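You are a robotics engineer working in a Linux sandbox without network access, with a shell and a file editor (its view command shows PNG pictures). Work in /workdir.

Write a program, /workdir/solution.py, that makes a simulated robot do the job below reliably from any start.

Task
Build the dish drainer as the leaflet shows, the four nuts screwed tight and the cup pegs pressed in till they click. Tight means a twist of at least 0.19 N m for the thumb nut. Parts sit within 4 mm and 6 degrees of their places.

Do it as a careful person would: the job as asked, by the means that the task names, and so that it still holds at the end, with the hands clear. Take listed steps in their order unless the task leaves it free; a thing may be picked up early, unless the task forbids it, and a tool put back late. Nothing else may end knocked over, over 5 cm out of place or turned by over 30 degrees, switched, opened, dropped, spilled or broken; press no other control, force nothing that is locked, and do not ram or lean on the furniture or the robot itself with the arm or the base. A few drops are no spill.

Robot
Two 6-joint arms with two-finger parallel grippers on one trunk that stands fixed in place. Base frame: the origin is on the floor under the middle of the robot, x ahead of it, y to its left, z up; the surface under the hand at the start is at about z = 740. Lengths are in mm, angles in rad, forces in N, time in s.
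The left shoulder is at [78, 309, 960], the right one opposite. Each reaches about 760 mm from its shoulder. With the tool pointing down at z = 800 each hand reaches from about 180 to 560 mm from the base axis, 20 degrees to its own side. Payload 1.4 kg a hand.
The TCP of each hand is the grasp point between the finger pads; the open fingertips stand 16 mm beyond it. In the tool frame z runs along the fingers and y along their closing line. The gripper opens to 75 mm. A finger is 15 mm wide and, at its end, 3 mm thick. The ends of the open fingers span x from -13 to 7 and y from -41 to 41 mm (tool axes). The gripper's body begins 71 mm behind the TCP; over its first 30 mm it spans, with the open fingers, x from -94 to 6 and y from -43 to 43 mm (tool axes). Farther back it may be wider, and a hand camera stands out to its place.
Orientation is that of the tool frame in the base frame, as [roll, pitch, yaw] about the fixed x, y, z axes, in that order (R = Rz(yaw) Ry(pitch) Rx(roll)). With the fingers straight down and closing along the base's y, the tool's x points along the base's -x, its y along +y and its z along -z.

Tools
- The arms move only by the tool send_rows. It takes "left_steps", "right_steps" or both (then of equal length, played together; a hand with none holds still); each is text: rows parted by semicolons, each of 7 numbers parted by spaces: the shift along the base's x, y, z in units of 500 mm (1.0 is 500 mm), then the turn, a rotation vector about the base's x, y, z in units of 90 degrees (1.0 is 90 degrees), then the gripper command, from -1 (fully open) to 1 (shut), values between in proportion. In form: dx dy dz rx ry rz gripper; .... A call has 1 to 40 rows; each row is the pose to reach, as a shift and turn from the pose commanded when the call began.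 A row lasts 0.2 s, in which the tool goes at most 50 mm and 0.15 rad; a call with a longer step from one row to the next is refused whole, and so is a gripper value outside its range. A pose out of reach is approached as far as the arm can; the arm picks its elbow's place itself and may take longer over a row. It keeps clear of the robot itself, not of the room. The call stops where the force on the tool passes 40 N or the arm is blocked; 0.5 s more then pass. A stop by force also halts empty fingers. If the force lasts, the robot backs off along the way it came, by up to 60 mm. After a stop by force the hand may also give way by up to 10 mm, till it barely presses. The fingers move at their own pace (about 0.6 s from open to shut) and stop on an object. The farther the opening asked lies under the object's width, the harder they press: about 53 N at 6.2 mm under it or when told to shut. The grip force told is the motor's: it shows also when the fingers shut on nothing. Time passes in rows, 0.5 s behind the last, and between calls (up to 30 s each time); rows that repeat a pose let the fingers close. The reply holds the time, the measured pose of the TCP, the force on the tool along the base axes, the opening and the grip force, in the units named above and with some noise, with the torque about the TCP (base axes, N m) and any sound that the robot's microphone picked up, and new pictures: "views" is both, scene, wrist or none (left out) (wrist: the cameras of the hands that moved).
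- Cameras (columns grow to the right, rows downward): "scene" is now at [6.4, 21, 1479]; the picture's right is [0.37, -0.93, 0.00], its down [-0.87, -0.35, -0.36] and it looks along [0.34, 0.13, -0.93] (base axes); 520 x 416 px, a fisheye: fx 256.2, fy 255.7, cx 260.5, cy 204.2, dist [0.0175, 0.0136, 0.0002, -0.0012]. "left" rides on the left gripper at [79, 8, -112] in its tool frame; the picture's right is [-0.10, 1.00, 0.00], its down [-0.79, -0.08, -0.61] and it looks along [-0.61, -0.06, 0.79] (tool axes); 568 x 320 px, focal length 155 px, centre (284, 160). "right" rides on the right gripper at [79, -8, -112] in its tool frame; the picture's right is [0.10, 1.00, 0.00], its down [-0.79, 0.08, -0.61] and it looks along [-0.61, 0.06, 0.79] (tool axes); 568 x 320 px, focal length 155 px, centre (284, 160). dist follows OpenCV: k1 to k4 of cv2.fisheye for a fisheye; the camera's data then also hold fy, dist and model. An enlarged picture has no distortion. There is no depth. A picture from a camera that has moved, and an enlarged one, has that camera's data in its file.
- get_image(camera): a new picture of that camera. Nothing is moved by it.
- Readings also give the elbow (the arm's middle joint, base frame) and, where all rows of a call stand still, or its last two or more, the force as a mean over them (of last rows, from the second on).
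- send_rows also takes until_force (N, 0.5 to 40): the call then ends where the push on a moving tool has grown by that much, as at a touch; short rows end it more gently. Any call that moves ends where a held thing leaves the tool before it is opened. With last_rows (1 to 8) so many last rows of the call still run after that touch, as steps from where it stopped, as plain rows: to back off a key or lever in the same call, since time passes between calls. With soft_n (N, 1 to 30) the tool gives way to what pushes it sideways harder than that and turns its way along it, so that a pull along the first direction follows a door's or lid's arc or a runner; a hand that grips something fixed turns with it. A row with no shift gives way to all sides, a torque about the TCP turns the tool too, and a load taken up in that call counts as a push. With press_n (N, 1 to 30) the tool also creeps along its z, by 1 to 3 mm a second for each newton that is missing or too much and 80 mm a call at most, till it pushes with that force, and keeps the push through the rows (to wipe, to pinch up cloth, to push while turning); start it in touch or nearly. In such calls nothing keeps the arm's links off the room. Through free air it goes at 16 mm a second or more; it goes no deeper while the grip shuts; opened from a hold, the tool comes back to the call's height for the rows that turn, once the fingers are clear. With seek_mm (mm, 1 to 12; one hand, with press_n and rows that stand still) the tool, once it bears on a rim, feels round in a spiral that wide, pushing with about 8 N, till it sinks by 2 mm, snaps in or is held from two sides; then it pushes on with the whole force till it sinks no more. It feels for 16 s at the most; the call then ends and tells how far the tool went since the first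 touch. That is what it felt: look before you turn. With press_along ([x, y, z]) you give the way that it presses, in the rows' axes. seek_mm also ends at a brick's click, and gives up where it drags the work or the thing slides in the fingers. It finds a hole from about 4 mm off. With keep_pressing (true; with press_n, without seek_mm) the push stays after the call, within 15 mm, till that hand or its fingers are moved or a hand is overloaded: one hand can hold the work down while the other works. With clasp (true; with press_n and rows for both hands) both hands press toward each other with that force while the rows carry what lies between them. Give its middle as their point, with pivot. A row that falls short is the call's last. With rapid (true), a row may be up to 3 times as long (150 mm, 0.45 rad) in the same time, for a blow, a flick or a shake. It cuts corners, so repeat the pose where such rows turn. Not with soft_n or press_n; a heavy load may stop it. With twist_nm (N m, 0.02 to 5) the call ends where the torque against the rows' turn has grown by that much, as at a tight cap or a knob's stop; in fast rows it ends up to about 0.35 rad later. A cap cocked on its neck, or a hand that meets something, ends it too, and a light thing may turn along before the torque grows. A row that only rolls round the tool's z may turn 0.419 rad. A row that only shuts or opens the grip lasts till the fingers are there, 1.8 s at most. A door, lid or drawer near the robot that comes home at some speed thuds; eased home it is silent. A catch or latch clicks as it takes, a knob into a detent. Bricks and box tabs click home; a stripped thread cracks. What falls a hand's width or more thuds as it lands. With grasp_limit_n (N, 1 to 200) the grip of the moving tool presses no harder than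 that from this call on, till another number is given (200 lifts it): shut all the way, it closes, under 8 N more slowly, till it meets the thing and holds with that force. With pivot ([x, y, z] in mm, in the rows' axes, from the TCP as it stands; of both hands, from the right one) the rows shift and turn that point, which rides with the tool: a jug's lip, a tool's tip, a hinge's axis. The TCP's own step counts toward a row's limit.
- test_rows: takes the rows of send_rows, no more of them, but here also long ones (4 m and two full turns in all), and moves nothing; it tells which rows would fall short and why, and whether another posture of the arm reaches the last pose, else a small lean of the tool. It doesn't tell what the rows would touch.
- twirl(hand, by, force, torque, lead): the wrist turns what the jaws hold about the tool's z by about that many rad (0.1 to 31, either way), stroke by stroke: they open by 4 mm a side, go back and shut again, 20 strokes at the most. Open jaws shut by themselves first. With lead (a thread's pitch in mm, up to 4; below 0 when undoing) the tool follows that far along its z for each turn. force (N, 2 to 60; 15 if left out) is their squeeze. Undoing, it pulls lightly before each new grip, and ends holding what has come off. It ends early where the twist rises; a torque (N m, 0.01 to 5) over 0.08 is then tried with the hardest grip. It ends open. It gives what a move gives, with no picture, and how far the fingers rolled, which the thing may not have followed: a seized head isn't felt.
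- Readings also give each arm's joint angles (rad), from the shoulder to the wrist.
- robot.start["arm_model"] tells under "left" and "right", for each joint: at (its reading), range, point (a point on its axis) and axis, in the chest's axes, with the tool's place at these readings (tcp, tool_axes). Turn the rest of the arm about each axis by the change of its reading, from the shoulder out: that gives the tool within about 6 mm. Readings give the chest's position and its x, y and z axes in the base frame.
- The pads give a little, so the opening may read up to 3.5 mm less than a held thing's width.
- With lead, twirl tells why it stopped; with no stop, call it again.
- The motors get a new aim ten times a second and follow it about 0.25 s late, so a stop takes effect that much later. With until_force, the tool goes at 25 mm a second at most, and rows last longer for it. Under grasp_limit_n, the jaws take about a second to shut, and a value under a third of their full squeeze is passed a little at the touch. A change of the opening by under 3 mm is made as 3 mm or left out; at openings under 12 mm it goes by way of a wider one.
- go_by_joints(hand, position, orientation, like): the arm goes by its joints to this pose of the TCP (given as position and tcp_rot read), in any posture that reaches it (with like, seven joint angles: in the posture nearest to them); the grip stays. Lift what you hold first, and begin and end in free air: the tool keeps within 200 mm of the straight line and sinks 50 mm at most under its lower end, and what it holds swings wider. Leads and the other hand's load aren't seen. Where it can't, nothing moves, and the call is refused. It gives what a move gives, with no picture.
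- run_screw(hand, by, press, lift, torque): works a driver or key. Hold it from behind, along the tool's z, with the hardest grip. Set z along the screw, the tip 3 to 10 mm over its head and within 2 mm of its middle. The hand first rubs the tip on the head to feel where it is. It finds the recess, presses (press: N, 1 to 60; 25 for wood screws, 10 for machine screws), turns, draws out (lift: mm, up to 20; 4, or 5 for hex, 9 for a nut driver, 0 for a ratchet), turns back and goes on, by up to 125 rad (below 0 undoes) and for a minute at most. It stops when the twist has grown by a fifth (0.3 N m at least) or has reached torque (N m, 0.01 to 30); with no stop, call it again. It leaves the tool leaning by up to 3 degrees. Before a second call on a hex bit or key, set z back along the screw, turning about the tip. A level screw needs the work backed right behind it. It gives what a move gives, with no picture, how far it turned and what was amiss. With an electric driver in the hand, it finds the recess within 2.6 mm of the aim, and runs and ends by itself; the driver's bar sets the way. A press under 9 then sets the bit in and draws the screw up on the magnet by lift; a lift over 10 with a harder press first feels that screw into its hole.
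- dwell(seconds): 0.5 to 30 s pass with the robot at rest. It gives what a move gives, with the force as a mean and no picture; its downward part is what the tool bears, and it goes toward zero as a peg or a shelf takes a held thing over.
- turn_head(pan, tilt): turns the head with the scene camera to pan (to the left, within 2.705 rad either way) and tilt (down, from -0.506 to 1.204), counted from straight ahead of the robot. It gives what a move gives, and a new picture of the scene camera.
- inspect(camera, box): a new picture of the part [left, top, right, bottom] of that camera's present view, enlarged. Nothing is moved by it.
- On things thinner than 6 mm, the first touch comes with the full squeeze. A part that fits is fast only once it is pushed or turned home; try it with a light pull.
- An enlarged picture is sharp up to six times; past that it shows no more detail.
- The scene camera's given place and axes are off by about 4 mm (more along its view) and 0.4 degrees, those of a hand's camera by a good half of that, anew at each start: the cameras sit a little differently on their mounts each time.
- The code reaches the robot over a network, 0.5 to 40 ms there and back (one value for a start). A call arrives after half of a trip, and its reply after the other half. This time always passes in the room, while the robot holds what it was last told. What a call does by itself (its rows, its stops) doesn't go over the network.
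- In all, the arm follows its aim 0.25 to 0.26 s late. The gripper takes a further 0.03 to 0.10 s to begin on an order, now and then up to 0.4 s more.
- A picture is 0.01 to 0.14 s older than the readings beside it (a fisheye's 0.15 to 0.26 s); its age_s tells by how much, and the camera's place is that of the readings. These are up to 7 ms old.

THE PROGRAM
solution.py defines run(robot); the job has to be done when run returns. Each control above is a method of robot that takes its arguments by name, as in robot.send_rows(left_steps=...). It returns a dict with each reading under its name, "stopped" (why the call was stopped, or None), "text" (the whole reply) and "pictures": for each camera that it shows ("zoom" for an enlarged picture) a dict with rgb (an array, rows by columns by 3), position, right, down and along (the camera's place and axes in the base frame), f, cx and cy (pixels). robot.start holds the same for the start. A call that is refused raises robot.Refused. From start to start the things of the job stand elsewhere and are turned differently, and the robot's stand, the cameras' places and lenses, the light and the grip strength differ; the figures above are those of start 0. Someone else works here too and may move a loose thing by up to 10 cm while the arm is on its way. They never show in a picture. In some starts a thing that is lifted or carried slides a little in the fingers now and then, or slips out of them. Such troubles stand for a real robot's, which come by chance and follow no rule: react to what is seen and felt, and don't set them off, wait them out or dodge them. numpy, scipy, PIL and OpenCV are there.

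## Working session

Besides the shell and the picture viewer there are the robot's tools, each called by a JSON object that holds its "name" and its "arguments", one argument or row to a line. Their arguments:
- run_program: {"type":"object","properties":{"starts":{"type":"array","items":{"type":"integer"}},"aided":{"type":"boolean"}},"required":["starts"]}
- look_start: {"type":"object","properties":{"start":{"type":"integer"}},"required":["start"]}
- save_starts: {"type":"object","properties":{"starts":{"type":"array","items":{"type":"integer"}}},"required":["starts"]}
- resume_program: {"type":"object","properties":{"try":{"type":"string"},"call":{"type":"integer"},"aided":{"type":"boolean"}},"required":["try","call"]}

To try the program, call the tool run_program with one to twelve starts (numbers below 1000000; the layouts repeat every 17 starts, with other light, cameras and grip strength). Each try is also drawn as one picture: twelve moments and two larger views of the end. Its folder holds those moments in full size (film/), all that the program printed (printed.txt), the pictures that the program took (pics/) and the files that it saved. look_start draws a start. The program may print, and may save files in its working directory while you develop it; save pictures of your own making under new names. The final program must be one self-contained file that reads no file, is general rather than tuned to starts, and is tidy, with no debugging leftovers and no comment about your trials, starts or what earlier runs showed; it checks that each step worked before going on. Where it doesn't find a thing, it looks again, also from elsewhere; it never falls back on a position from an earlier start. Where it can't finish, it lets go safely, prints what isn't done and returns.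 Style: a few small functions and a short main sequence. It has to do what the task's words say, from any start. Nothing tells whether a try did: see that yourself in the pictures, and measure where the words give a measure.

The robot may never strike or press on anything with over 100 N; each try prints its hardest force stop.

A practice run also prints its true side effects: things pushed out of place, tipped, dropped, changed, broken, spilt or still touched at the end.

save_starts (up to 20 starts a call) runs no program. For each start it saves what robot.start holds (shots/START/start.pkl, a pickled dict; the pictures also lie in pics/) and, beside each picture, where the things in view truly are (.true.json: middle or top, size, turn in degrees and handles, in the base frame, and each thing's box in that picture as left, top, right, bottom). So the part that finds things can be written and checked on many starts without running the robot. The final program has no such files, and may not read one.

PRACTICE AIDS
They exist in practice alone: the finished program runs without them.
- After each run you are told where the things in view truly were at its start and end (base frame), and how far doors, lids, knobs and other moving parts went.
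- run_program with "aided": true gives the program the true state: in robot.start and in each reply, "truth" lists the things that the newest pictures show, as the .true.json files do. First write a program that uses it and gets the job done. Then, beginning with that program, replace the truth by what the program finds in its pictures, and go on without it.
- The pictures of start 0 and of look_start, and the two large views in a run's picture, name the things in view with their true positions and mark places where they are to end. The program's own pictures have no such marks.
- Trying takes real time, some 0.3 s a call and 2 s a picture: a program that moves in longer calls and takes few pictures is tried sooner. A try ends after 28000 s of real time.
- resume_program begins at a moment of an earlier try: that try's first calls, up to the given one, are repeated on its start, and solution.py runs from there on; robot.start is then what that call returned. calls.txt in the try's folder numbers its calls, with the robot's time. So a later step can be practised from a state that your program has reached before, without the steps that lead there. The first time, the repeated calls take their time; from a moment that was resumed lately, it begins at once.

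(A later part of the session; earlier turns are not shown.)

```bash
cd /workdir && cat src/h_skills.py
```

```text
# ---------------------------------------------------------------- handling the parts

def look(world, hand, view, traced, slack, spots):
    """Fits some bodies to a view of the hand's camera and to enlargements of some spots (body, points)."""
    scene, slack = world.scene(), [loose(hand.wrist, 1.5 * PLAY)] + slack
    fit([view], traced, slack, scene, (4, 3, 2), 3)
    views = [view] + [v for v in (enlarge(world.robot, hand.name, view, apply(b.pose, p)) for b, p in spots) if v]
    share, _ = fit(views, traced, slack, scene, (5, 3, 2))
    hand.keep_play()
    debug("  look", {b.kind: round(float(s), 2) for b, s in share.items()}, *[f"{b.kind}:{gap(T, b.local) * K}" for b, T, _ in slack])  # DEV
    snap(views, traced, world, traced[0].kind)  # DEV
    return share


def around(body):
    return body, skin(body.kind)


def root_of(body):
    return body if body.parent is None else root_of(body.parent)


def landmarks(world, body):
    """The thing on the table that a body rides on, and what else stands on that; of the drainer, not the slender parts."""
    root = root_of(body)
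    return [b for b in world.family(root) if b is root or root is not world.base or b.kind in ("rail", "nut", "pot")]


def standing_slack(body):
    """Hoops and pegs can lean in their holes."""
    return loose(body, SNUG + {"hoop": (0, 0, 0, 0, 0.04, 0), "peg": (0, 0, 0, 0.02, 0.02, 0)}.get(body.kind.split()[-1], np.zeros(6)))


def lose(world, part):
    part.put(part.pose)
    world.lost.add(part)
    world.untight = [nut for nut in world.untight if nut is not part]


def on_edge(world, hand, view, nut, upright):
    """Whether a view shows a nut standing on its edge, better than the share it shows of an upright one. If so, notes how."""
    before, scene, trials = nut.local, world.scene(), []
    view = enlarge(world.robot, hand.name, view, apply(before, 2.2 * skin("nut"))) or view
    for yaw in np.radians(np.arange(-90, 90, 15)):
        nut.local = on_table(*before[:2, 3], yaw) @ frame((-7, 0, 12.7), ry(np.pi / 2))
        best_nudge(view, [nut], nut, lattice(0, (14, 15), (14, 15), 0, 0, 0), scene, 2.5)
        trials.append((fit([view], [nut], [loose(nut, 0, 3, 3, 0.15, 0, 0)], scene, (5, 3, 2))[0][nut], nut.local))
    share, pose = max(trials, key=lambda trial: trial[0])
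    debug("edge %.2f %.2f" % (upright, share), apply(pose, (0, 0, 7)), np.degrees(np.arctan2(pose[1, 2], pose[0, 2])).round())  # DEV
    nut.local = pose if share > max(upright + 0.1, 0.6) else before
    return nut.fallen


def look_at(world, hand, part, search_mm, search_rad=0.06):
    """Finds exactly where a standing part is. A rail that was moved along itself looks much the same from close by."""
    root, *others = landmarks(world, part)
    own = [part] if part.solids and part is not root else []
    others = [b for b in others if b is not part]
    slack = [loose(b, 0.7, 0.7, 0.5, 0.01, 0.04, 0.01) for b in own] + [standing_slack(b) for b in others]
    before, view, shift = part.local, hand.view(), (search_mm, search_mm // 2 * 2 + 1)
    turn = 0 if root.kind in ROUND and not root.fallen else (search_rad, int(search_rad * 40) * 2 + 1)
    steps = lattice(shift, shift, 0, 0, 0, turn)
    best_nudge(view, own + [root] + others, root, steps @ np.kron(np.eye(2), root.pose[:3, :3]) if root.fallen else steps, world.scene(), spacing=3)
    if own and "hoop" in part.kind:
        best_nudge(view, [part], part, lattice(0, 0, 0, 0, (0.08, 17), 0), world.scene(), spacing=3)
    if part.kind == "divider" and part is root:
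        trials = [nudged(part.local, step) for step in lattice((2, 3), (2, 3), 0, 0, 0, (0.7, 11))]
        part.local = max(trials, key=lambda pose: support(view, part, pose, world.scene()))
    share = look(world, hand, view, own + [root] + others, [sliding(root, 4, 0.05)] + slack, [around((own + [root])[0])])
    if part.kind == "nut" and part is root and not part.fallen and share[part] < 0.6 and on_edge(world, hand, view, part, share[part]):
        raise Trouble("a nut stands on its edge")
    usual = min([seen for place, seen in world.doubts if norm(place - root.place) < 14], default=1)
    if (root.kind == "rail" and share[root] < usual - 0.1) or max(share[b] for b in [root] + others) < 0.4:
        world.doubts.append((root.place, share[root]))
        world.lost |= {root} - {world.base}
        raise Trouble(f"the {root.kind} is not where it was")
    world.unseen[part] = world.unseen[part] + 1 if own and share[part] < 0.4 else 0
    if world.unseen[part]:
        part.local = before
        if world.unseen[part] > 2:
            lose(world, part)
        raise Trouble(f"the {part.kind} is not seen where it was")


def come_down(hand, pose):
    """Brings the open fingers in line with a pose, and down to it, or as near as they get without bearing on anything."""
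    above = min([withdrawn(pose, mm) for mm in range(50)], key=lambda T: norm((T - hand.pose)[:3, 3]))
    if norm((above - hand.pose)[:3, 3]) > 3.5:
        hand.go(above, 10)
    idle = hand.force[2]
    hand.settle(pose)
    if hand.force[2] - idle > 5:
        debug("  touch", hand.force, hand.pose[2, 3] - pose[2, 3])  # DEV
        hand.relax(1)
    if norm((hand.pose - pose)[:3, 3]) > 6:
        raise Trouble(f"something is in the way of the {hand.name} hand")


def approach(world, hand, part, pose):
    """Finds a part, and brings the open fingers round it: to a pose that moves with it."""
    grip, on_part = GRIPS[part.kind], inv(part.pose) @ pose
    if blind(pose):
        travel(world, hand, vantage(Room(world), pose, grip.opening), grip.opening)
        look_at(world, hand, part, 16)
    travel(world, hand, withdrawn(part.pose @ on_part, grip.lift + 10), grip.opening)
    for height, search_mm in ((18, 16), (0, 4)):
        if not blind(pose):
            look_at(world, hand, part, search_mm)
        come_down(hand, withdrawn(part.pose @ on_part, height))
    debug("  there", part.kind, hand.force, gap(part.pose @ on_part, hand.pose) * K)  # DEV


def close(hand, newtons):
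    hand.set_opening(0, grasp_limit_n=newtons)
    hand.send([hand.aim] * (4 if newtons < 10 else 2))


def take(world, plan):
    """Grips a part and lifts it clear of its seat. One that sticks, sits askew or slides far is set down again."""
    hand, part, grip = plan.hand, plan.part, GRIPS[plan.part.kind]
    approach(world, hand, part, plan.take)
    close(hand, 8)
    hand.pinch.local, hand.snapped, hand.origin = frame(PAD), False, (part.local, part.parent)
    hand.seat = inv(plan.hold @ frame(PAD))
    hand.held, part.parent, part.local = part, hand.pinch, hand.seat
    hand.set_opening(0, grasp_limit_n=200)
    start = hand.pose
    hand.go(raised(start, grip.lift), 10, hold=3)
    debug("  lifted", part.kind, hand.opening, hand.force, "%.1f" % (hand.aim - hand.read)[2, 3])  # DEV
    slid = note_slide(world, hand, hand.view())
    if hand.opening > grip.width + 3 or hand.force[2] < -HEAVY or slid > SLIDE:
        hand.go(raised(start, slid), 6)
        release(world, hand, *hand.origin)
        raise Trouble(f"the {part.kind} does not come away cleanly")


def foot_of(part):
    return skin(part.kind)[skin(part.kind)[:, 2] < 25]


def crosswise(part):
    """Whether a held part has one finger on top and one underneath."""
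    return abs(part.local[1, 2]) > 0.7


def note_slide(world, hand, view):
    """Finds how far the held part has slid down in the fingers. That is its seat from now on."""
    if crosswise(hand.held):
        return 0
    part, before, scene = hand.held, hand.pinch.local, world.scene()
    points, height = apply(part.pose, skin(part.kind)), part.place[2]
    depth = int(max(points[:, 2].max() - hand.pinch.place[2], 0)) + 7
    points = points[norm(points - hand.pinch.place) < 45]
    view = enlarge(world.robot, hand.name, view, [points + 8 * UP, points - depth * UP]) or view
    unmoved = support(view, part, part.pose, scene)
    best_nudge(view, [part], hand.pinch, np.outer(np.arange(-depth, 9), np.r_[hand.pinch.pose[2, :3], 0, 0, 0]), scene, 2.5, 2)
    debug("  slide", gap(before, hand.pinch.local)[:3], "%.2f %.2f" % (unmoved, support(view, part, part.pose, scene)))  # DEV
    if norm(gap(before, hand.pinch.local)) > 3.5 and 1 - support(view, part, part.pose, scene) < 0.65 * (1 - unmoved):
        correct_depth(hand, 0)
    else:
        hand.pinch.local = before
    return height - part.place[2]


def sight(world, hand, parent, wide):
    """Finds how the held part sits in the fingers, and where the thing is that it goes into."""
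    part, view, neighbours = hand.held, hand.view(), landmarks(world, parent) if parent else []
    edge_on = "hoop" in part.kind and not crosswise(part)
    slack = [(hand.pinch, frame(PAD), [1.5, 0.3, 1.5, 0.008, 0.001 if edge_on else 0.04, 0.008])]
    slack += [sliding(parent, 1.5, 0.01)] + [standing_slack(b) for b in neighbours[1:]] if parent else []
    if wide:
        note_slide(world, hand, view)
    if wide and not edge_on:
        best_nudge(view, [part], hand.pinch, lattice((6, 9), 0, (3, 5), 0, (0.12, 9), 0), world.scene(), spacing=3)
    if wide and parent:
        best_nudge(view, neighbours, parent, lattice((14, 15), (14, 15), 0, 0, 0, (0.03, 5)), world.scene(), spacing=3)
    spots = [around(part)] if part.kind in ("rail", "nut") else [(part, np.vstack([foot_of(part), foot_of(part) - 20 * UP]))]
    share = look(world, hand, view, [part] + neighbours, slack, spots)
    world.unseen[part] = world.unseen[part] + 1 if share[part] < 0.3 else 0
    if world.unseen[part] or max([share[b] for b in neighbours], default=1) < 0.4:
        hand.pinch.local, part.local = frame(PAD), hand.seat
        raise Trouble(f"the {part.kind} or its place is not to be seen")


def shaken(T, about, row, size):
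    """A pose on a rosette round T, of that size in mm."""
    way = size * np.sin(1.257 * row) * np.array([np.cos(0.27 * row), np.sin(0.27 * row), 0])
    return shifted(turned(T, UP * 0.005 * size * np.sin(1.7 * row), about), way)


def line_up(world, hand, goal, parent):
    """Aims the held part at a pose on a parent, going by what the camera sees of both.
    A fading shake frees the joints each time, so that the mean of what they leave can be taken out."""
    part, left = hand.held, []
    for i in range(6):
        sight(world, hand, parent, i == 0)
        target = parent.pose @ goal if parent else goal
        miss = norm(apply(target, foot_of(part)) - apply(part.pose, foot_of(part))).max()
        debug("  miss", gap(target, part.pose) * K)  # DEV
        left += [gap(hand.aim, hand.read)] * (i > 0)
        aim = hand.reading_at(target @ inv(part.pose) @ hand.pose)
        hand.slide(nudged(aim, -np.mean(left, 0)) if left else aim, 8, hold=0)
        if not parent or (i > 1 and miss < 3):
            return
        hand.send([shaken(hand.aim, part.place, row + 6 * i, 3 - 0.3 * row) for row in range(11)])


def lower(hand, floor, shake):
    """Lowers the part till it rests, shaking it where it enters or sticks."""
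    part, level, rows = hand.held, hand.aim, itertools.count()
    top, idle, depth, stuck = part.place[2], hand.force[2], 0, 0
    while stuck < (6 if shake else 2):
        before = part.place[2]
        entering = shake and depth < 9
        end = top - before + (4 if entering or stuck else np.clip(before - floor, 4, 6))
        path = np.linspace(end - 4.5 if stuck else depth, end, 13 if entering or (shake and stuck) else 3)[1:]
        sizes = shake * (len(path) > 2) * np.minimum(np.arange(len(path))[::-1] / 2, 1)
        hand.send([shaken(raised(level, -z), part.place, next(rows), size) for z, size in zip(path, sizes)])
        depth, stuck = end, stuck + 1 if before - part.place[2] < 1.2 or hand.force[2] - idle > 6 else 0
        debug("  lower %.1f" % (part.place[2] - floor), stuck, "%.1f" % hand.force[2], end=";")  # DEV
        if stuck and part.place[2] - floor < (7 if part.kind == "peg" else 3.5):
            break
    debug()  # DEV


def bear_down(hand):
    """Pushes the held part down till it yields no more; the joints' friction alone can stall a lighter touch."""
    for _ in range(4):
        before = hand.read[2, 3]
        hand.push(-5 * UP, (0, 0, 0))
        debug("  bear %.1f" % (before - hand.read[2, 3]), hand.force)  # DEV
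        if before - hand.read[2, 3] < 1.8:
            return


def hoist(hand, height):
    """Lifts the held part. Where the load shows that it takes along what it is stuck in, it is lowered again and shaken loose.
    Tells whether it came free."""
    start = hand.pose
    for _ in range(3):
        hand.go(raised(start, height), 6)
        if hand.force[2] > -HEAVY:
            return True
        debug("HOOKED", hand.force, CALLS[0])  # DEV
        hand.go(start, 6)
        hand.send([shaken(raised(hand.aim, row / 3), hand.held.place, row, 4) for row in range(40)])
    hand.go(start, 6)
    return False


def seating(part, target):
    """How far a part is beside a target, how high over it, and how much its foot slants, in mm."""
    *across, height = part.place - target[:3, 3]
    return norm(across), height, np.ptp(apply(part.pose, foot_of(part) * (1, 1, 0))[:, 2])


def ease_down(world, hand, goal):
    """A rail that binds with both ends on the studs is set level, and lowered again."""
    rail = hand.held
    for _ in range(3):
        target = world.base.pose @ goal
        across, height, slant = seating(rail, target)
        if across < 3.5 and 7 < height + slant / 2 < STUD_TOP - FLOOR - 4:
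            debug("  ease %.1f %.1f" % (height, slant))  # DEV
            hand.go(raised(target, height) @ inv(rail.pose) @ hand.pose, 6)
            lower(hand, target[2, 3], 3)
            sight(world, hand, world.base, True)


def correct_depth(hand, error):
    """A picture tells the way to the held part better than its distance. A touch has shown its height to be out by so much,
    which says the less about that distance, the flatter the camera looks."""
    part = hand.held
    ray = unit(part.place - hand.camera.place)
    pose = shifted(part.pose, -error * ray * ray[2] / (ray[2] ** 2 + 0.05))
    hand.pinch.local = frame(PAD)
    part.put(pose, hand.pinch)


def lift_off(hand, part):
    hand.go(withdrawn(hand.pose, GRIPS[part.kind].lift + 8), 8)


def let_go(hand, part):
    """Opens the fingers by stages, so that a part has come to rest before it is free to tip, and lifts them."""
    hand.relax(-1)
    close(hand, 2)
    for _ in range(2):
        hand.set_opening(hand.opening + 3.4)
    lift_off(hand, part)


def release(world, hand, pose, parent):
    part = hand.held
    if parent is world.base and (part.kind == "nut" or (part.kind == "peg" and not hand.snapped)):
        world.untight.append(part)
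    part.parent, part.local, hand.held = parent, pose, None
    let_go(hand, part)


def insert(world, hand, goal, parent, entry):
    """Lowers the held part into its place. Where it comes to rest on the rim instead, that tells how to aim better.
    A nut is first set on the tip of its stud on purpose, since seat and tip lie too close together to tell apart."""
    part, grip = hand.held, GRIPS[hand.held.kind]
    floor = (parent.pose @ goal)[2, 3]
    for aside, farther in [(6, 0)] * (part.kind == "nut") + [(0, mm) for mm in (0, 0, 0, 2.5, -2.5, 5, -5)]:
        ahead = unit((part.place - hand.camera.place) * (1, 1, 0)) @ parent.pose[:3, :3]
        line_up(world, hand, shifted(goal, entry * UP + farther * ahead + aside * np.cross(UP, ahead)), parent)
        correct_depth(hand, 0)
        lower(hand, *((floor + grip.rim, 0) if aside else (floor, 3)))
        if part.kind == "nut":
            bear_down(hand)
        if (part.kind == "peg" and hand.snapped) or (part.kind == "divider" and part.place[2] - floor < grip.seated):
            return
        sight(world, hand, parent, True)
        debug("  seated", aside, farther, gap(parent.pose @ goal, part.pose) * K)  # DEV
        if part.kind == "rail":
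            ease_down(world, hand, goal)
        across, height, slant = seating(part, parent.pose @ goal)
        beside_stud = part.kind == "nut" and height < -grip.seated
        if height < grip.seated and across < 6 and slant < 7.5 and not (aside or beside_stud):
            return
        if grip.rim and abs(height - grip.rim) < 8 and (aside or part.kind != "nut"):
            correct_depth(hand, height - grip.rim)
        if not hoist(hand, floor + entry + 4 - part.place[2]):
            return
    if hand.origin[1] is None:
        hand.errands = []
        give(world, hand, *hand.origin)
        lose(world, part)
    raise Trouble(f"the {part.kind} does not go into its place")


def give(world, hand, goal, parent):
    """Sets the held part into its place on a parent, or onto the table."""
    part, grip = hand.held, GRIPS[hand.held.kind]
    entry = grip.entry if parent is world.base else grip.lift if parent else 12
    variants = goal @ turns_of(part.kind)
    poses = (parent.pose if parent else np.eye(4)) @ variants @ inv(part.pose) @ hand.pose
    cost = Room(world).cost(hand, poses, grip.width + 6, entry + 8)
    goal = variants[cost.argmin()]
    travel(world, hand, raised(poses[cost.argmin()], entry + 11))
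    if parent:
        insert(world, hand, goal, parent, entry)
    else:
        with contextlib.suppress(Trouble):
            line_up(world, hand, raised(goal, entry), None)
        lower(hand, goal[2, 3], 0)
        if part.place[2] - goal[2, 3] > 6.5 and goal[2, 2] > 0.99:
            raise Trouble(f"something lies where the {part.kind} was to be set down")
    if part.kind == "peg" and parent is world.base:
        push_home(hand)
    release(world, hand, goal, parent)
    world.unseen[part] = 2 * (part.kind in TUMBLING)
    look_at(world, hand, part, 4)
    if parent:
        part.local = goal


def carry(world, plan, goal, parent):
    """Takes a part to a goal, and notes where it is to go after each setback on the way: to that place again; at length,
    if it came from the table, back there, or a small one onto any free spot, to be taken afresh."""
    part = plan.part
    again, back = [(goal, parent)] * bool(parent), [(part.local, part.parent)] * (part.kind not in SMALL or bool(part.fallen))
    plan.hand.errands = again * (7 if part.parent else 2) + back * 2
    take(world, plan)
    give(world, plan.hand, goal, parent)


def back_off(world, hand):
    """After a setback: notes what has slipped, lets go of what is not being carried, and lifts the hand."""
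    part = hand.held
    if part and hand.opening < THINNEST:
        hand.held = None
        if part.kind == "peg" and norm((part.place - Body(part.kind, *hand.origin).place)[:2]) < 15:
            part.local, part.parent = hand.origin
        else:
            lose(world, part)
    hand.relax()
    if not hand.held and hand.grip > 0.9:
        hand.set_opening(hand.opening + 8)
    for height in (40, 25, 10):
        clear = (raised if hand.held else withdrawn)(hand.pose, height)
        if hand.pose[2, 3] < TABLE_Z + 150 and np.isfinite(strain(hand.joints_to(clear), 0.02)):
            with contextlib.suppress(Trouble):
                if hand.held and not hoist(hand, height):
                    release(world, hand, part.pose, None)
                    lose(world, part)
                hand.go(clear, 8)
            return


def push_home(hand):
    """Pushes the gripped peg straight down, harder and harder, till it clicks."""
    start = apply(hand.read, PAD)
    for _ in range(12):
        if not hand.snapped and hand.force[2] < 30:
            hand.push(-3.5 * UP, (start - apply(hand.read, PAD)) * (0.7, 0.7, 0))
            debug("  press", apply(hand.read, PAD) - start, hand.force, hand.snapped)  # DEV


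def press(world, peg):
    """Grips a peg afresh that stands in its socket, and pushes it home."""
    plan = plan_transfer(Room(world, [peg]), world.hands, peg, peg.pose)
    if not plan.hand:
        raise Trouble("there is no room to press a peg")
    approach(world, plan.hand, peg, plan.take)
    plan.hand.snapped = False
    close(plan.hand, 8)
    close(plan.hand, 200)
    push_home(plan.hand)
    let_go(plan.hand, peg)
    if not plan.hand.snapped:
        raise Trouble("a peg does not click")


def screw(world, nut):
    """Turns a nut down its stud, stroke by stroke. Once it is snug, a slow stroke has to meet the full twist."""
    base, seat = world.base, frame((*nut.local[:2, 3], FLOOR + RAIL_HEIGHT))
    turn, snug, stops = 0.0, False, 0
    cost, hand, tilt, first, last = plan_strokes(Room(world, [nut]), world.hands, (base.pose @ seat)[:3, 3])
    debug("strokes", cost, np.degrees([tilt, first, last]))  # DEV
    if np.isinf(cost):
        raise Trouble("there is no room to turn a nut")

    def at(heading):
        return grasp(nut.place + GRIPS["nut"].heights[0] * UP, heading, tilt)

    def sweep(a, b, pace, **options):
        return hand.glide(lambda u: hand.reading_at(at(a + (b - a) * u)), pace, **options)["stopped"]

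    approach(world, hand, nut, at(first))
    while turn < 60:
        close(hand, 200 if snug else 25)
        if abs(hand.opening - GRIPS["nut"].width) > 2.5:
            raise Trouble("the fingers have missed a nut")
        stopped = sweep(first, first - 0.35, 6, twist_nm=0.27) if snug else sweep(first, last, 24, twist_nm=0.2)
        now = first - wrap(first - yaw_of(hand.pose @ frame(rotation=DOWN)) - 1) - 1
        debug("  stroke", np.degrees(first - now).round(), (hand.reply[hand.name + "_torque"][2] * 100).__round__(), "!" * bool(stopped), end=";")  # DEV
        hand.set_opening(35)
        turn += first - now
        left = max(nut.local[2, 3] - seat[2, 3] - (first - now) / (2 * np.pi), 0)
        nut.local = raised(seat, left)
        if snug:
            before = base.pose
            look_at(world, hand, nut, 8, 0.3)
            debug("  turns %.2f" % (turn / 6.283), "base", gap(before, base.pose) * K)  # DEV
            stops = stops + 1 if stopped or gap(before, base.pose)[5] < -0.06 else 0
            if stops >= (1 if left < 0.7 else 3):
                return lift_off(hand, nut)
        snug = bool(stopped) or (not snug and left == 0)
        sweep(now, first, 24)
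    raise Trouble("a nut does not get tight")


def straighten(world, hoop):
    """Looks whether a hoop leans in its holes, and if so stands it upright with the fingertips. Tells whether it leaned."""
    seat = hoop.local = frame(hoop.local[:3, 3], rz(np.pi * round(yaw_of(hoop.local) / np.pi)))
    plan = plan_transfer(Room(world, [hoop]), world.hands, hoop, hoop.pose)
    if not plan.hand:
        return False
    hand, on_hoop = plan.hand, inv(hoop.pose) @ plan.take
    on_hoop = raised(on_hoop, GRIPS[hoop.kind].heights[-1] - apply(on_hoop, PAD)[2])
    travel(world, hand, raised(hoop.pose @ on_hoop, 34), 19)
    look_at(world, hand, hoop, 8)
    leaning = abs(gap(seat, hoop.local)[4]) > 0.035
    debug("lean", hoop.kind, gap(seat, hoop.local) * K, leaning)  # DEV
    if leaning:
        come_down(hand, raised(hoop.pose @ on_hoop, 18))
        look_at(world, hand, hoop, 4)
        come_down(hand, hoop.pose @ on_hoop)
        close(hand, 8)
        hand.settle(world.base.pose @ seat @ on_hoop)
        let_go(hand, hoop)
    hoop.local = seat
    return leaning


def drag(world, plan, thing, shift):
    """Slides a thing over the table."""
    hand = plan.hand
    approach(world, hand, plan.part, plan.take)
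    close(hand, 8)
    close(hand, 200)
    start = hand.pose
    with contextlib.suppress(Trouble):
        hand.go(shifted(start, shift), 8)
        hand.settle(shifted(start, shift), within=3)
    debug("  pulled", thing.kind, hand.force, hand.opening, hand.pose[:3, 3] - start[:3, 3])  # DEV
    moved = (hand.pose - start)[:3, 3] * (1, 1, 0)
    thing.local = shifted(thing.local, moved)
    world.slid[thing] += moved
    hand.relax()
    hand.set_opening(hand.opening + 14)
    lift_off(hand, plan.part)
    look_at(world, hand, thing, 16)


def slide_aside(world, thing, shift):
    """Clears a thing's way of small things and slides it. Tells whether the way could be cleared."""
    path = distance_to(hull_mask(np.vstack([extent([thing]), extent([thing]) + shift]))) < 10
    for other in small_things(world, thing):
        if in_way(thing, shift[None], other)[0]:
            cost, plan, spot = plan_rest(world, other, avoid=path)
            if cost > 7:
                world.stuck.add(other)
                return False
            debug("rest", other.kind, other.place, spot[:3, 3], cost, plan.hand.name)  # DEV
            carry(world, plan, spot, None)
    plan = plan_drag(world, thing, shift) if shift.any() else NO_WAY
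    debug("shift", shift, thing.kind, plan.cost)  # DEV
    if plan.hand:
        drag(world, plan, thing, shift)
    return True


def return_holders(world):
    """Slides the holders that were pulled aside back to near where they stood."""
    for holder in world.holders:
        way = world.slid[holder]
        shifts = np.vstack([lathe(0, 0, [(24, 0)], 12), np.zeros(3)]) - way
        cost = slide_costs(world, holder, shifts) + norm(shifts) / 100
        if norm(way) > ASTRAY and np.isfinite(cost.min()):
            slide_aside(world, holder, shifts[cost.argmin()])
```

```bash
cd /workdir && cat src/f_plan.py
```

```text
# ---------------------------------------------------------------- planning

Grip = collections.namedtuple("Grip", "heights opening width headings turns offsets give lift entry rim seated")
EVERY_WAY, BOTH_WAYS = np.arange(0, 360, 15), (0, 180)
TWIST = [15, -15, 30, -30]
# Where the pads take each part and how far askew they may, only to move it over the table; the heights that clear its seats;
# how much too high it rests on the rim of its place, and under which height it must be inside.
GRIPS = {"rail": Grip((11,), 36, 24, (0,), BOTH_WAYS, (0, 25, -25, 50, -50, 105, -105), [], 15, 37, None, 6),
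         "nut": Grip((9.5,), 38, 25, (0,), EVERY_WAY, (0,), [], 15, 11, 6, 3),
         "tall hoop": Grip((107, 116), 26, 12, (90,), BOTH_WAYS, (0,), [], 36, 27, 20, 10),
         "low hoop": Grip((73, 82, 84), 26, 12, (90,), BOTH_WAYS, (0,), [], 36, 27, 20, 10),
         "peg": Grip((85,), 34, 16, (0,), EVERY_WAY, (0,), [], 22, 21, 14.5, 9.5),
         "pot": Grip((50, 68), 75, 56, (0,), EVERY_WAY, (0,), [], 35, 16, 9.2, 4.6),
         "divider": Grip((85,), 40, 22, (0, 90), BOTH_WAYS, (0,), TWIST, 15, 84, 76, 10),
         "rim": Grip((17.5,), 20, 4, (0,), BOTH_WAYS, (0, 15, -15, 30, -30), [], 25, 25, None, None)}
TILTS = np.radians([-20, -10, 0, 10, 20, 28, 35, 42, 48, 52, 55, 58, 63])
HEAVY, SLIDE, ASTRAY, OVERHANG = 6.0, 9.5, 38.0, {"base": 36, "hoop holder": 90}
Transfer = collections.namedtuple("Transfer", "cost hand part take hold")
NO_WAY = Transfer(np.inf, None, None, None, None)


def hand_skin(opening):
    return np.vstack([skin("finger+") + (0, opening / 2, 0), skin("finger-") - (0, opening / 2, 0), skin("palm")])


def grasp(point, heading, tilt):
    """The tool's pose that has a point between the pads; nearer their tips where the tool leans far."""
    return tool_pose(point, heading, tilt) @ frame(-PAD - np.clip(17 * tilt - 13, 0, 3.5) * UP)


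def withdrawn(T, mm):
    """The tool's pose moved off what is between the fingers: upward, or backward where one finger lies under it."""
    closing = T[:3, 1]
    return shifted(T, mm * (UP - closing[2] * closing - 0.6 * abs(closing[2]) * T[:3, 2]))


def tilt_cost(poses):
    """A cost for the tool's lean; higher where its bulky side is the lower one."""
    return (np.arccos(np.clip(-poses[..., 2, 2], -1, 1)) * np.where(poses[..., 2, 0] > 0.1, 1.5, 1) / 0.6) ** 2 / 2


def map_pixels(points):
    return (MAP_CORNER - points[:, :2])[:, ::-1] / CELL


def hull_mask(points):
    mask = np.zeros(MAP_SIZE, np.uint8)
    fill(mask, map_pixels(points), 1)
    return mask > 0


def off_plate(points):
    """How far some points keep off the margin round the robot's plate."""
    x, z = points[..., 0], points[..., 2]
    return np.hypot(np.maximum(x - PLATE_X, 0), z - z.clip(*PLATE_Z)).min(-1) - PLATE_MARGIN


def blind(poses):
    """Whether the robot's plate may hide the fingertips from the hand's camera."""
    return off_plate(carried(poses, np.linspace(EYE, PAD, 12))) < -4


class Room:
    """The heights of all that stands around, widened by a tight and by a roomy margin.
    After a setback its costs are shuffled a little, so that the next try is not the same."""

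    def __init__(self, world, without=()):
        heights = world.clutter.copy()
        solids = [apply(body.pose, solid.corners) for body in world.standing(without) for solid in body.solids if solid.bulk]
        for points in sorted(solids, key=lambda points: points[:, 2].max()):
            fill(heights, map_pixels(points), float(points[:, 2].max()))
        self.heights, self.whim = np.maximum(heights, world.clutter), world.whim
        self.tight, self.roomy = [cv2.dilate(self.heights, cv2.getStructuringElement(cv2.MORPH_ELLIPSE, (k, k))) for k in (3, 13)]

    def clearance(self, poses, points, roomy=False):
        """How far some points, which ride on the poses, stay above things and off the robot's plate."""
        p = carried(poses, points)
        return np.minimum((p[..., 2] - (self.roomy if roomy else self.tight)[cells_of(p)]).min(-1), off_plate(p))

    def cost(self, hand, poses, opening, lift):
        """How awkward it is for a hand to come down by the lift to each pose; infinite if it cannot."""
        cost = np.maximum(strain(hand.joints_to(poses)), strain(hand.joints_to(raised(poses, lift))))
        fine, points = np.isfinite(cost), hand_skin(opening)
        tight, roomy = self.clearance(poses[fine], points), self.clearance(poses[fine], points[points[:, 2] < -15], True)
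        cost[fine] += np.where(tight < -0.5, np.inf, np.clip(1 - roomy / 10, 0, 1.5)) + 2 * blind(poses[fine])
        return cost + tilt_cost(poses) + min(self.whim, 1) * np.random.default_rng(self.whim).random(cost.shape)


def exits(room, hand, T, points):
    """Postures with room around them that lie in a straight, rising line from a pose; and what each line costs."""
    inward = unit((shoulder(hand.name) - T[:3, 3]) * (1, 1, 0))
    ways = [UP, UP + 0.4 * inward, UP + inward, UP + (0.7, 0, 0), UP + (2, 0, 0)]
    for height, way in [(0, UP), *itertools.product((20, 45, 75, 110, 150, 200), ways)]:
        poses = np.array([shifted(T, u * way) for u in np.linspace(0, height, int(height * norm(way) / 5) + 1)])
        postures, clear, plate = hand.joints_to(poses), room.clearance(poses, points), off_plate(carried(poses, points))
        reachable = np.isfinite(postures[-1]).all() and np.isfinite(strain(postures[1:], 0.02)).all()
        free = clear.min() >= min(clear[0], 2) and plate.min() >= min(plate[0], 16)
        if reachable and free and room.clearance(poses[-1], points, True) > 12:
            yield postures[-1], height * (1 + norm(way - UP)) / 2 + 20 * (room.clearance(poses, points, True) < 5).sum()


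def vantage(room, pose, opening):
    """A pose with room around it, turned like a blind one, that has the camera ahead of the robot's plate."""
    poses = np.array([shifted(pose, (PLATE_X + 15 - apply(pose, EYE)[0], 0, z)) for z in range(30, 200, 15)])
    return poses[(room.clearance(poses, hand_skin(opening), True) > 12).argmax()]


def turns_of(kind):
    return np.array([frame(rotation=rz(a)) for a in np.radians(GRIPS[kind].turns)])


def holds_on(part):
    """The tool's poses on a part that can hold it, and how awkward each is.
    A fallen pot may be taken from any side, a fallen hoop also by the top and the underside of its sleeve."""
    grip = GRIPS[part.kind]
    ways = [(grasp((x, 0, z), heading, tilt), (x / 45) ** 2 + min((z - grip.heights[0]) / 8, 1.5))
            for heading, tilt, x, z in itertools.product(np.radians(grip.headings), TILTS, grip.offsets, grip.heights)]
    if part.fallen and part.kind == "pot":
        ways += [(tool_pose((0, 0, 50), 0, tilt) @ frame(-PAD), 0) for tilt in np.radians(np.arange(70, 340, 10))]
    if part.fallen and "hoop" in part.kind:
        ways += [(frame(part.solids[0].centre, ry(np.pi / 2)) @ grasp((0, 0, z), heading, tilt), z / 2)
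                 for heading, tilt, z in itertools.product((-np.pi / 2, np.pi / 2), TILTS, (0, 1.5, 3))]
    return map(np.array, zip(*ways))


def plan_transfer(room, hands, part, goal, room_there=None):
    """The easiest way for one hand to take a part and set it at a goal: the tool's pose there and on the part."""
    grip, best, (holds, way_cost) = GRIPS[part.kind], NO_WAY._replace(part=part), holds_on(part)
    variants = turns_of(part.kind) @ holds[:, None]
    onto_table = goal[2, 3] < TABLE_Z + 1
    gives = np.radians([0] + grip.give * bool(onto_table))
    takes = part.pose @ np.array([frame(rotation=rz(a)) for a in gives]) @ variants[:, :, None]
    if not onto_table:
        way_cost += 6 * (part.kind == "pot" and part.fallen) + 10 * (part.kind == "nut") * (-holds[:, 2, 2] < np.cos(0.65))
    entry = 15 if onto_table else grip.entry
    for hand in hands:
        take = (room.cost(hand, takes, grip.opening, grip.lift) + (gives / 0.3) ** 2).reshape(len(holds), -1)
        cost = way_cost + take.min(1) + (room_there or room).cost(hand, goal @ variants, grip.width + 6, entry + 8).min(1)
        for i in cost.argsort()[:4]:
            pose = takes[i].reshape(-1, 4, 4)[take[i].argmin()]
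            if cost[i] < best.cost and any(exits(room, hand, raised(pose, grip.lift), hand_skin(grip.opening))):
                best = Transfer(cost[i], hand, part, pose, holds[i])
    return best


def stretch(*places):
    """How far one arm has to stretch to get to all these places."""
    return np.min([sum(np.maximum(norm((p - shoulder(hand))[..., :2]) - 430, 0) for p in places) for hand in SIDE], 0) / 80


def ways_to_rest(part, yaws):
    """How a part may be set down at the origin: upright at some yaws, and a fallen pot or hoop also on its side."""
    upright = [on_table(0, 0, yaw) for yaw in yaws if "hoop" not in part.kind]
    lying, may_lie = frame(rotation=ry(np.pi / 2)) @ frame(-skin(part.kind).mean(0)), part.fallen and part.kind not in ("rail", "nut")
    return upright + [settled(part.kind, on_table(0, 0, k * np.pi / 2) @ lying) for k in range(4) if may_lie]


def plan_rest(world, part, goal=None, avoid=None):
    """A free place on the table to set a part down: out of a mask's way, or on the way to a goal."""
    room, here = Room(world, [part]), part.pose
    taken = (room.heights > TABLE_Z) | ~world.table | (avoid if avoid is not None else False)
    space = distance_to(taken)[::10, ::10].ravel()
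    spots = MAP[::10, ::10].reshape(-1, 3)
    rank = stretch(spots, part.place) + stretch(spots, spots if goal is None else goal[:3, 3])
    rank += np.maximum(60 - space, 0) / 20 + norm(spots - part.place) / 400
    rank[(space < min(GRIPS[part.kind].width, 30) + 5) | (norm(spots - part.place) < 30)] = np.inf
    best, ways = (np.inf, None, None), ways_to_rest(part, {yaw_of(here), yaw_of(here if goal is None or part.kind in ROUND else goal)})
    for _ in range(14):
        i = rank.argmin()
        if np.isinf(rank[i]):
            break
        for spot in [shifted(way, spots[i] * (1, 1, 0)) for way in ways]:
            if room.clearance(spot, skin(part.kind), True) < -1:
                continue
            first = plan_transfer(room, world.hands, part, spot)
            cost = first.cost + rank[i] / 2
            if goal is not None and cost < best[0]:
                cost += plan_transfer(room, world.hands, Body(part.kind, spot), goal).cost
            best = min(best, (cost, first, spot), key=lambda option: option[0])
        rank[norm(spots - spots[i]) < 45] = np.inf
    return best


def free_spot(world, hand):
    """The roomiest place on the table within a hand's easy reach."""
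    space = distance_to((Room(world).heights > TABLE_Z) | ~world.table) - abs(norm((MAP - shoulder(hand.name))[..., :2]) - 380) / 3
    return on_table(*MAP[np.unravel_index(space.argmax(), MAP_SIZE)][:2], yaw_of(hand.held.pose))


def small_things(world, but):
    return [b for b in world.standing([but]) if b.parent is None and b.kind in SMALL]


def in_way(thing, shifts, other):
    """For each of some shifts of a thing, whether another, small one lies in its way."""
    path = shifts[:, None] * np.linspace(0.1, 1, 12)[:, None]
    beside = abs(apply(inv(thing.pose), other.place - path)[..., :2]) - skin(thing.kind)[:, :2].max(0)
    now = abs(apply(inv(thing.pose), other.place)[:2]) - skin(thing.kind)[:, :2].max(0)
    return norm(beside.clip(0)).min(1) < min(norm(skin(other.kind)[:, :2]).max() + 12, norm(now.clip(0)) - 0.5)


def slide_costs(world, thing, shifts):
    """What it costs to clear the way for each of some shifts of a thing; infinite if it would meet something large,
    end hard by a loose rail or under the robot, or hang too far over the table's edge."""
    small, side = small_things(world, thing), np.linspace(-1, 1, 21)
    edge = np.vstack([corners(side, (-1, 1), [0]), corners((-1, 1), side, [0])]) * (skin(thing.kind).max(0) + 3)
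    path, cost = shifts[:, None] * np.linspace(0, 1, 12)[:, None], np.zeros(len(shifts))
    rails = [hull_mask(extent([b])) for b in world.standing([thing, world.base]) if b.kind == "rail"]
    tests = [(Room(world, [thing] + small).heights > TABLE_Z, edge, path), (MAP[..., 0] < 215, edge, path[:, [0, -1]]),
             (distance_to(world.table) > OVERHANG.get(thing.kind, 12), edge, path[:, [0, -1]])]
    for mask, points, where in tests + [(distance_to(rail) < 14, edge, path[:, [0, -1]]) for rail in rails]:
        touching = mask[cells_of(apply(thing.pose, points) + where[:, :, None])].sum(-1)
        cost[(touching > touching[:, :1]).any(1)] = np.inf
    for other in small:
        cost[in_way(thing, shifts, other)] += np.inf if other in world.stuck or thing.kind in GRIPS else 1.5
    return cost


def plan_shift(world, jobs):
    """Where to slide the base so that jobs (hands, point on the base, weight) come within easy reach."""
    shifts = corners(np.arange(-220, 31, 10), np.arange(-200, 201, 10), [0])
    cost = (norm(shifts) > 0) * 2 * len(world.family(world.base)) + norm(shifts) / 150 + slide_costs(world, world.base, shifts)
    for hands, point, weight in jobs:
        reach = np.min([norm((apply(world.base.pose, point) + shifts - shoulder(hand))[:, :2]) for hand in hands], 0)
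        cost += weight * (np.maximum(reach - 450, 0) / 50) ** 2
    return shifts[cost.argmin()]


def plan_drag(world, thing, shift):
    """The easiest way to slide a thing: the base by its rim, a holder by what it holds, a part by itself."""
    handles, lead = [body for body in world.family(thing) if body.kind in GRIPS], np.zeros(3)
    if thing is world.base:
        way = shift @ thing.pose[:3, :3]
        lead = way / (abs(way[:2]) / (148, 108)).max()
        handles = [Body("rim", frame((np.clip(lead[0], -125, 125), np.copysign(108, way[1]), 0)), thing),
                   Body("rim", frame((np.copysign(148, way[0]), np.clip(lead[1], -85, 85), 0), rz(np.pi / 2)), thing)]
    plans = [plan_transfer(Room(world, [h]), world.hands, h, shifted(h.pose, shift), Room(world, [thing] + small_things(world, thing)))
             for h in handles]
    return min(plans, default=NO_WAY, key=lambda plan: plan.cost + norm(plan.part.place - apply(thing.pose, lead)) / 40)


def plan_room(world, part, cost_then):
    """Which neighbour of a part to slide, and how, so that a cost falls most.
    A holder goes far only if it will still hold something to pull it back by."""
    best = (np.inf, None, None)
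    for thing in [b for b in world.standing()[:-1] if b.parent is None and b is not part]:
        here, far = thing.local, thing in world.holders and any(b.kind != part.kind for b in world.family(thing)[1:])
        if norm(apply(here, skin(thing.kind)) - part.place).min() > 150 and thing is not world.base:
            continue
        shifts = lathe(0, 0, [(32, 0)] + [(60, 0), (90, 0), (120, 0)] * far, 8) @ here[:3, :3].T
        for shift, cost in zip(shifts, slide_costs(world, thing, shifts) + norm(shifts) / 150):
            astray = thing in world.holders and norm(world.slid[thing] + shift) > ASTRAY
            if cost < best[0] and (far or not astray):
                thing.local = shifted(here, shift)
                cost, thing.local = cost + cost_then() + 0.6 * astray, here
                if cost < best[0]:
                    best = min(best, (cost + plan_drag(world, thing, shift).cost / 2, thing, shift), key=lambda option: option[0])
    return best


def plan_strokes(room, hands, nut):
    """The hand, its tilt and the range of headings for turning a nut clockwise."""
    headings, best = np.radians(np.arange(360, -360, -6)), (np.inf, None, 0, 0, 0)
    for hand, tilt in itertools.product(hands, TILTS[TILTS > -0.1]):
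        poses = np.array([grasp(nut + GRIPS["nut"].heights[0] * UP, heading, tilt) for heading in headings[:60]])
        cost = np.tile(room.cost(hand, poses, 34, 25) + tilt_cost(poses), 2)
        for steps in range(6, 27, 2):
            worst = np.lib.stride_tricks.sliding_window_view(cost, steps + 1).max(1)
            i = worst.argmin()
            if worst[i] + 30 / steps < best[0]:
                best = (worst[i] + 30 / steps, hand, tilt, headings[i], headings[i + steps])
    return best


def plan_route(room, hand, goal, opening):
    """Joint postures that lead the hand, and what it holds, from above where it is to above a goal."""
    points = hand_skin(opening)
    if hand.held:
        held = apply(hand.held.pose, skin(hand.held.kind))
        points = np.vstack([points, apply(inv(hand.pose), np.vstack([held, held - SLIDE * UP]))])
    starts, ends = [list(exits(room, hand, T, points)) for T in (hand.pose, goal)]
    draws = np.random.default_rng(0).uniform((220, -150, 830, -2.6, -0.1), (520, 480, 1100, 2.6, 0.6), (300, 5))
    poses = np.array([tool_pose(draw[:3] * (1, SIDE[hand.name], 1), *draw[3:]) for draw in draws])
    poses = poses[np.isfinite(strain(hand.joints_to(poses)))]
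    stops = np.array([q for q, _ in ends + starts] + list(hand.joints_to(poses[room.clearance(poses, points, True) > 20])))
    length = norm((stops[:, None] - stops) * (400, 350, 300, 200, 200, 130)) + 40
    to_go = (length[:, :len(ends)] + [extra for _, extra in ends]).min(1, initial=np.inf)
    to_go[:len(ends)] = [extra for _, extra in ends]
    queue, reached = sorted((extra + to_go[i], extra, [i]) for i, (_, extra) in enumerate(starts, len(ends))), set()
    for _ in range(6000):
        if not queue or not ends:
            break
        _, so_far, path = heapq.heappop(queue)
        if path[-1] in reached:
            continue
        if len(path) > 1:
            leg = np.linspace(*stops[path[-2:]], int(length[path[-2], path[-1]] / 16))[1:-1]
            if any(room.clearance(hand.true_pose(q), points, True) < 12 for q in [*leg[2::4], *leg]):
                continue
        if path[-1] < len(ends):
            return stops[path]
        reached.add(path[-1])
        for i, step in enumerate(length[path[-1]]):
            if i not in reached:
                heapq.heappush(queue, (so_far + step + to_go[i], so_far + step, path + [i]))
    raise Trouble(f"the {hand.name} hand finds no free way to {goal[:3, 3].round()}")
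```

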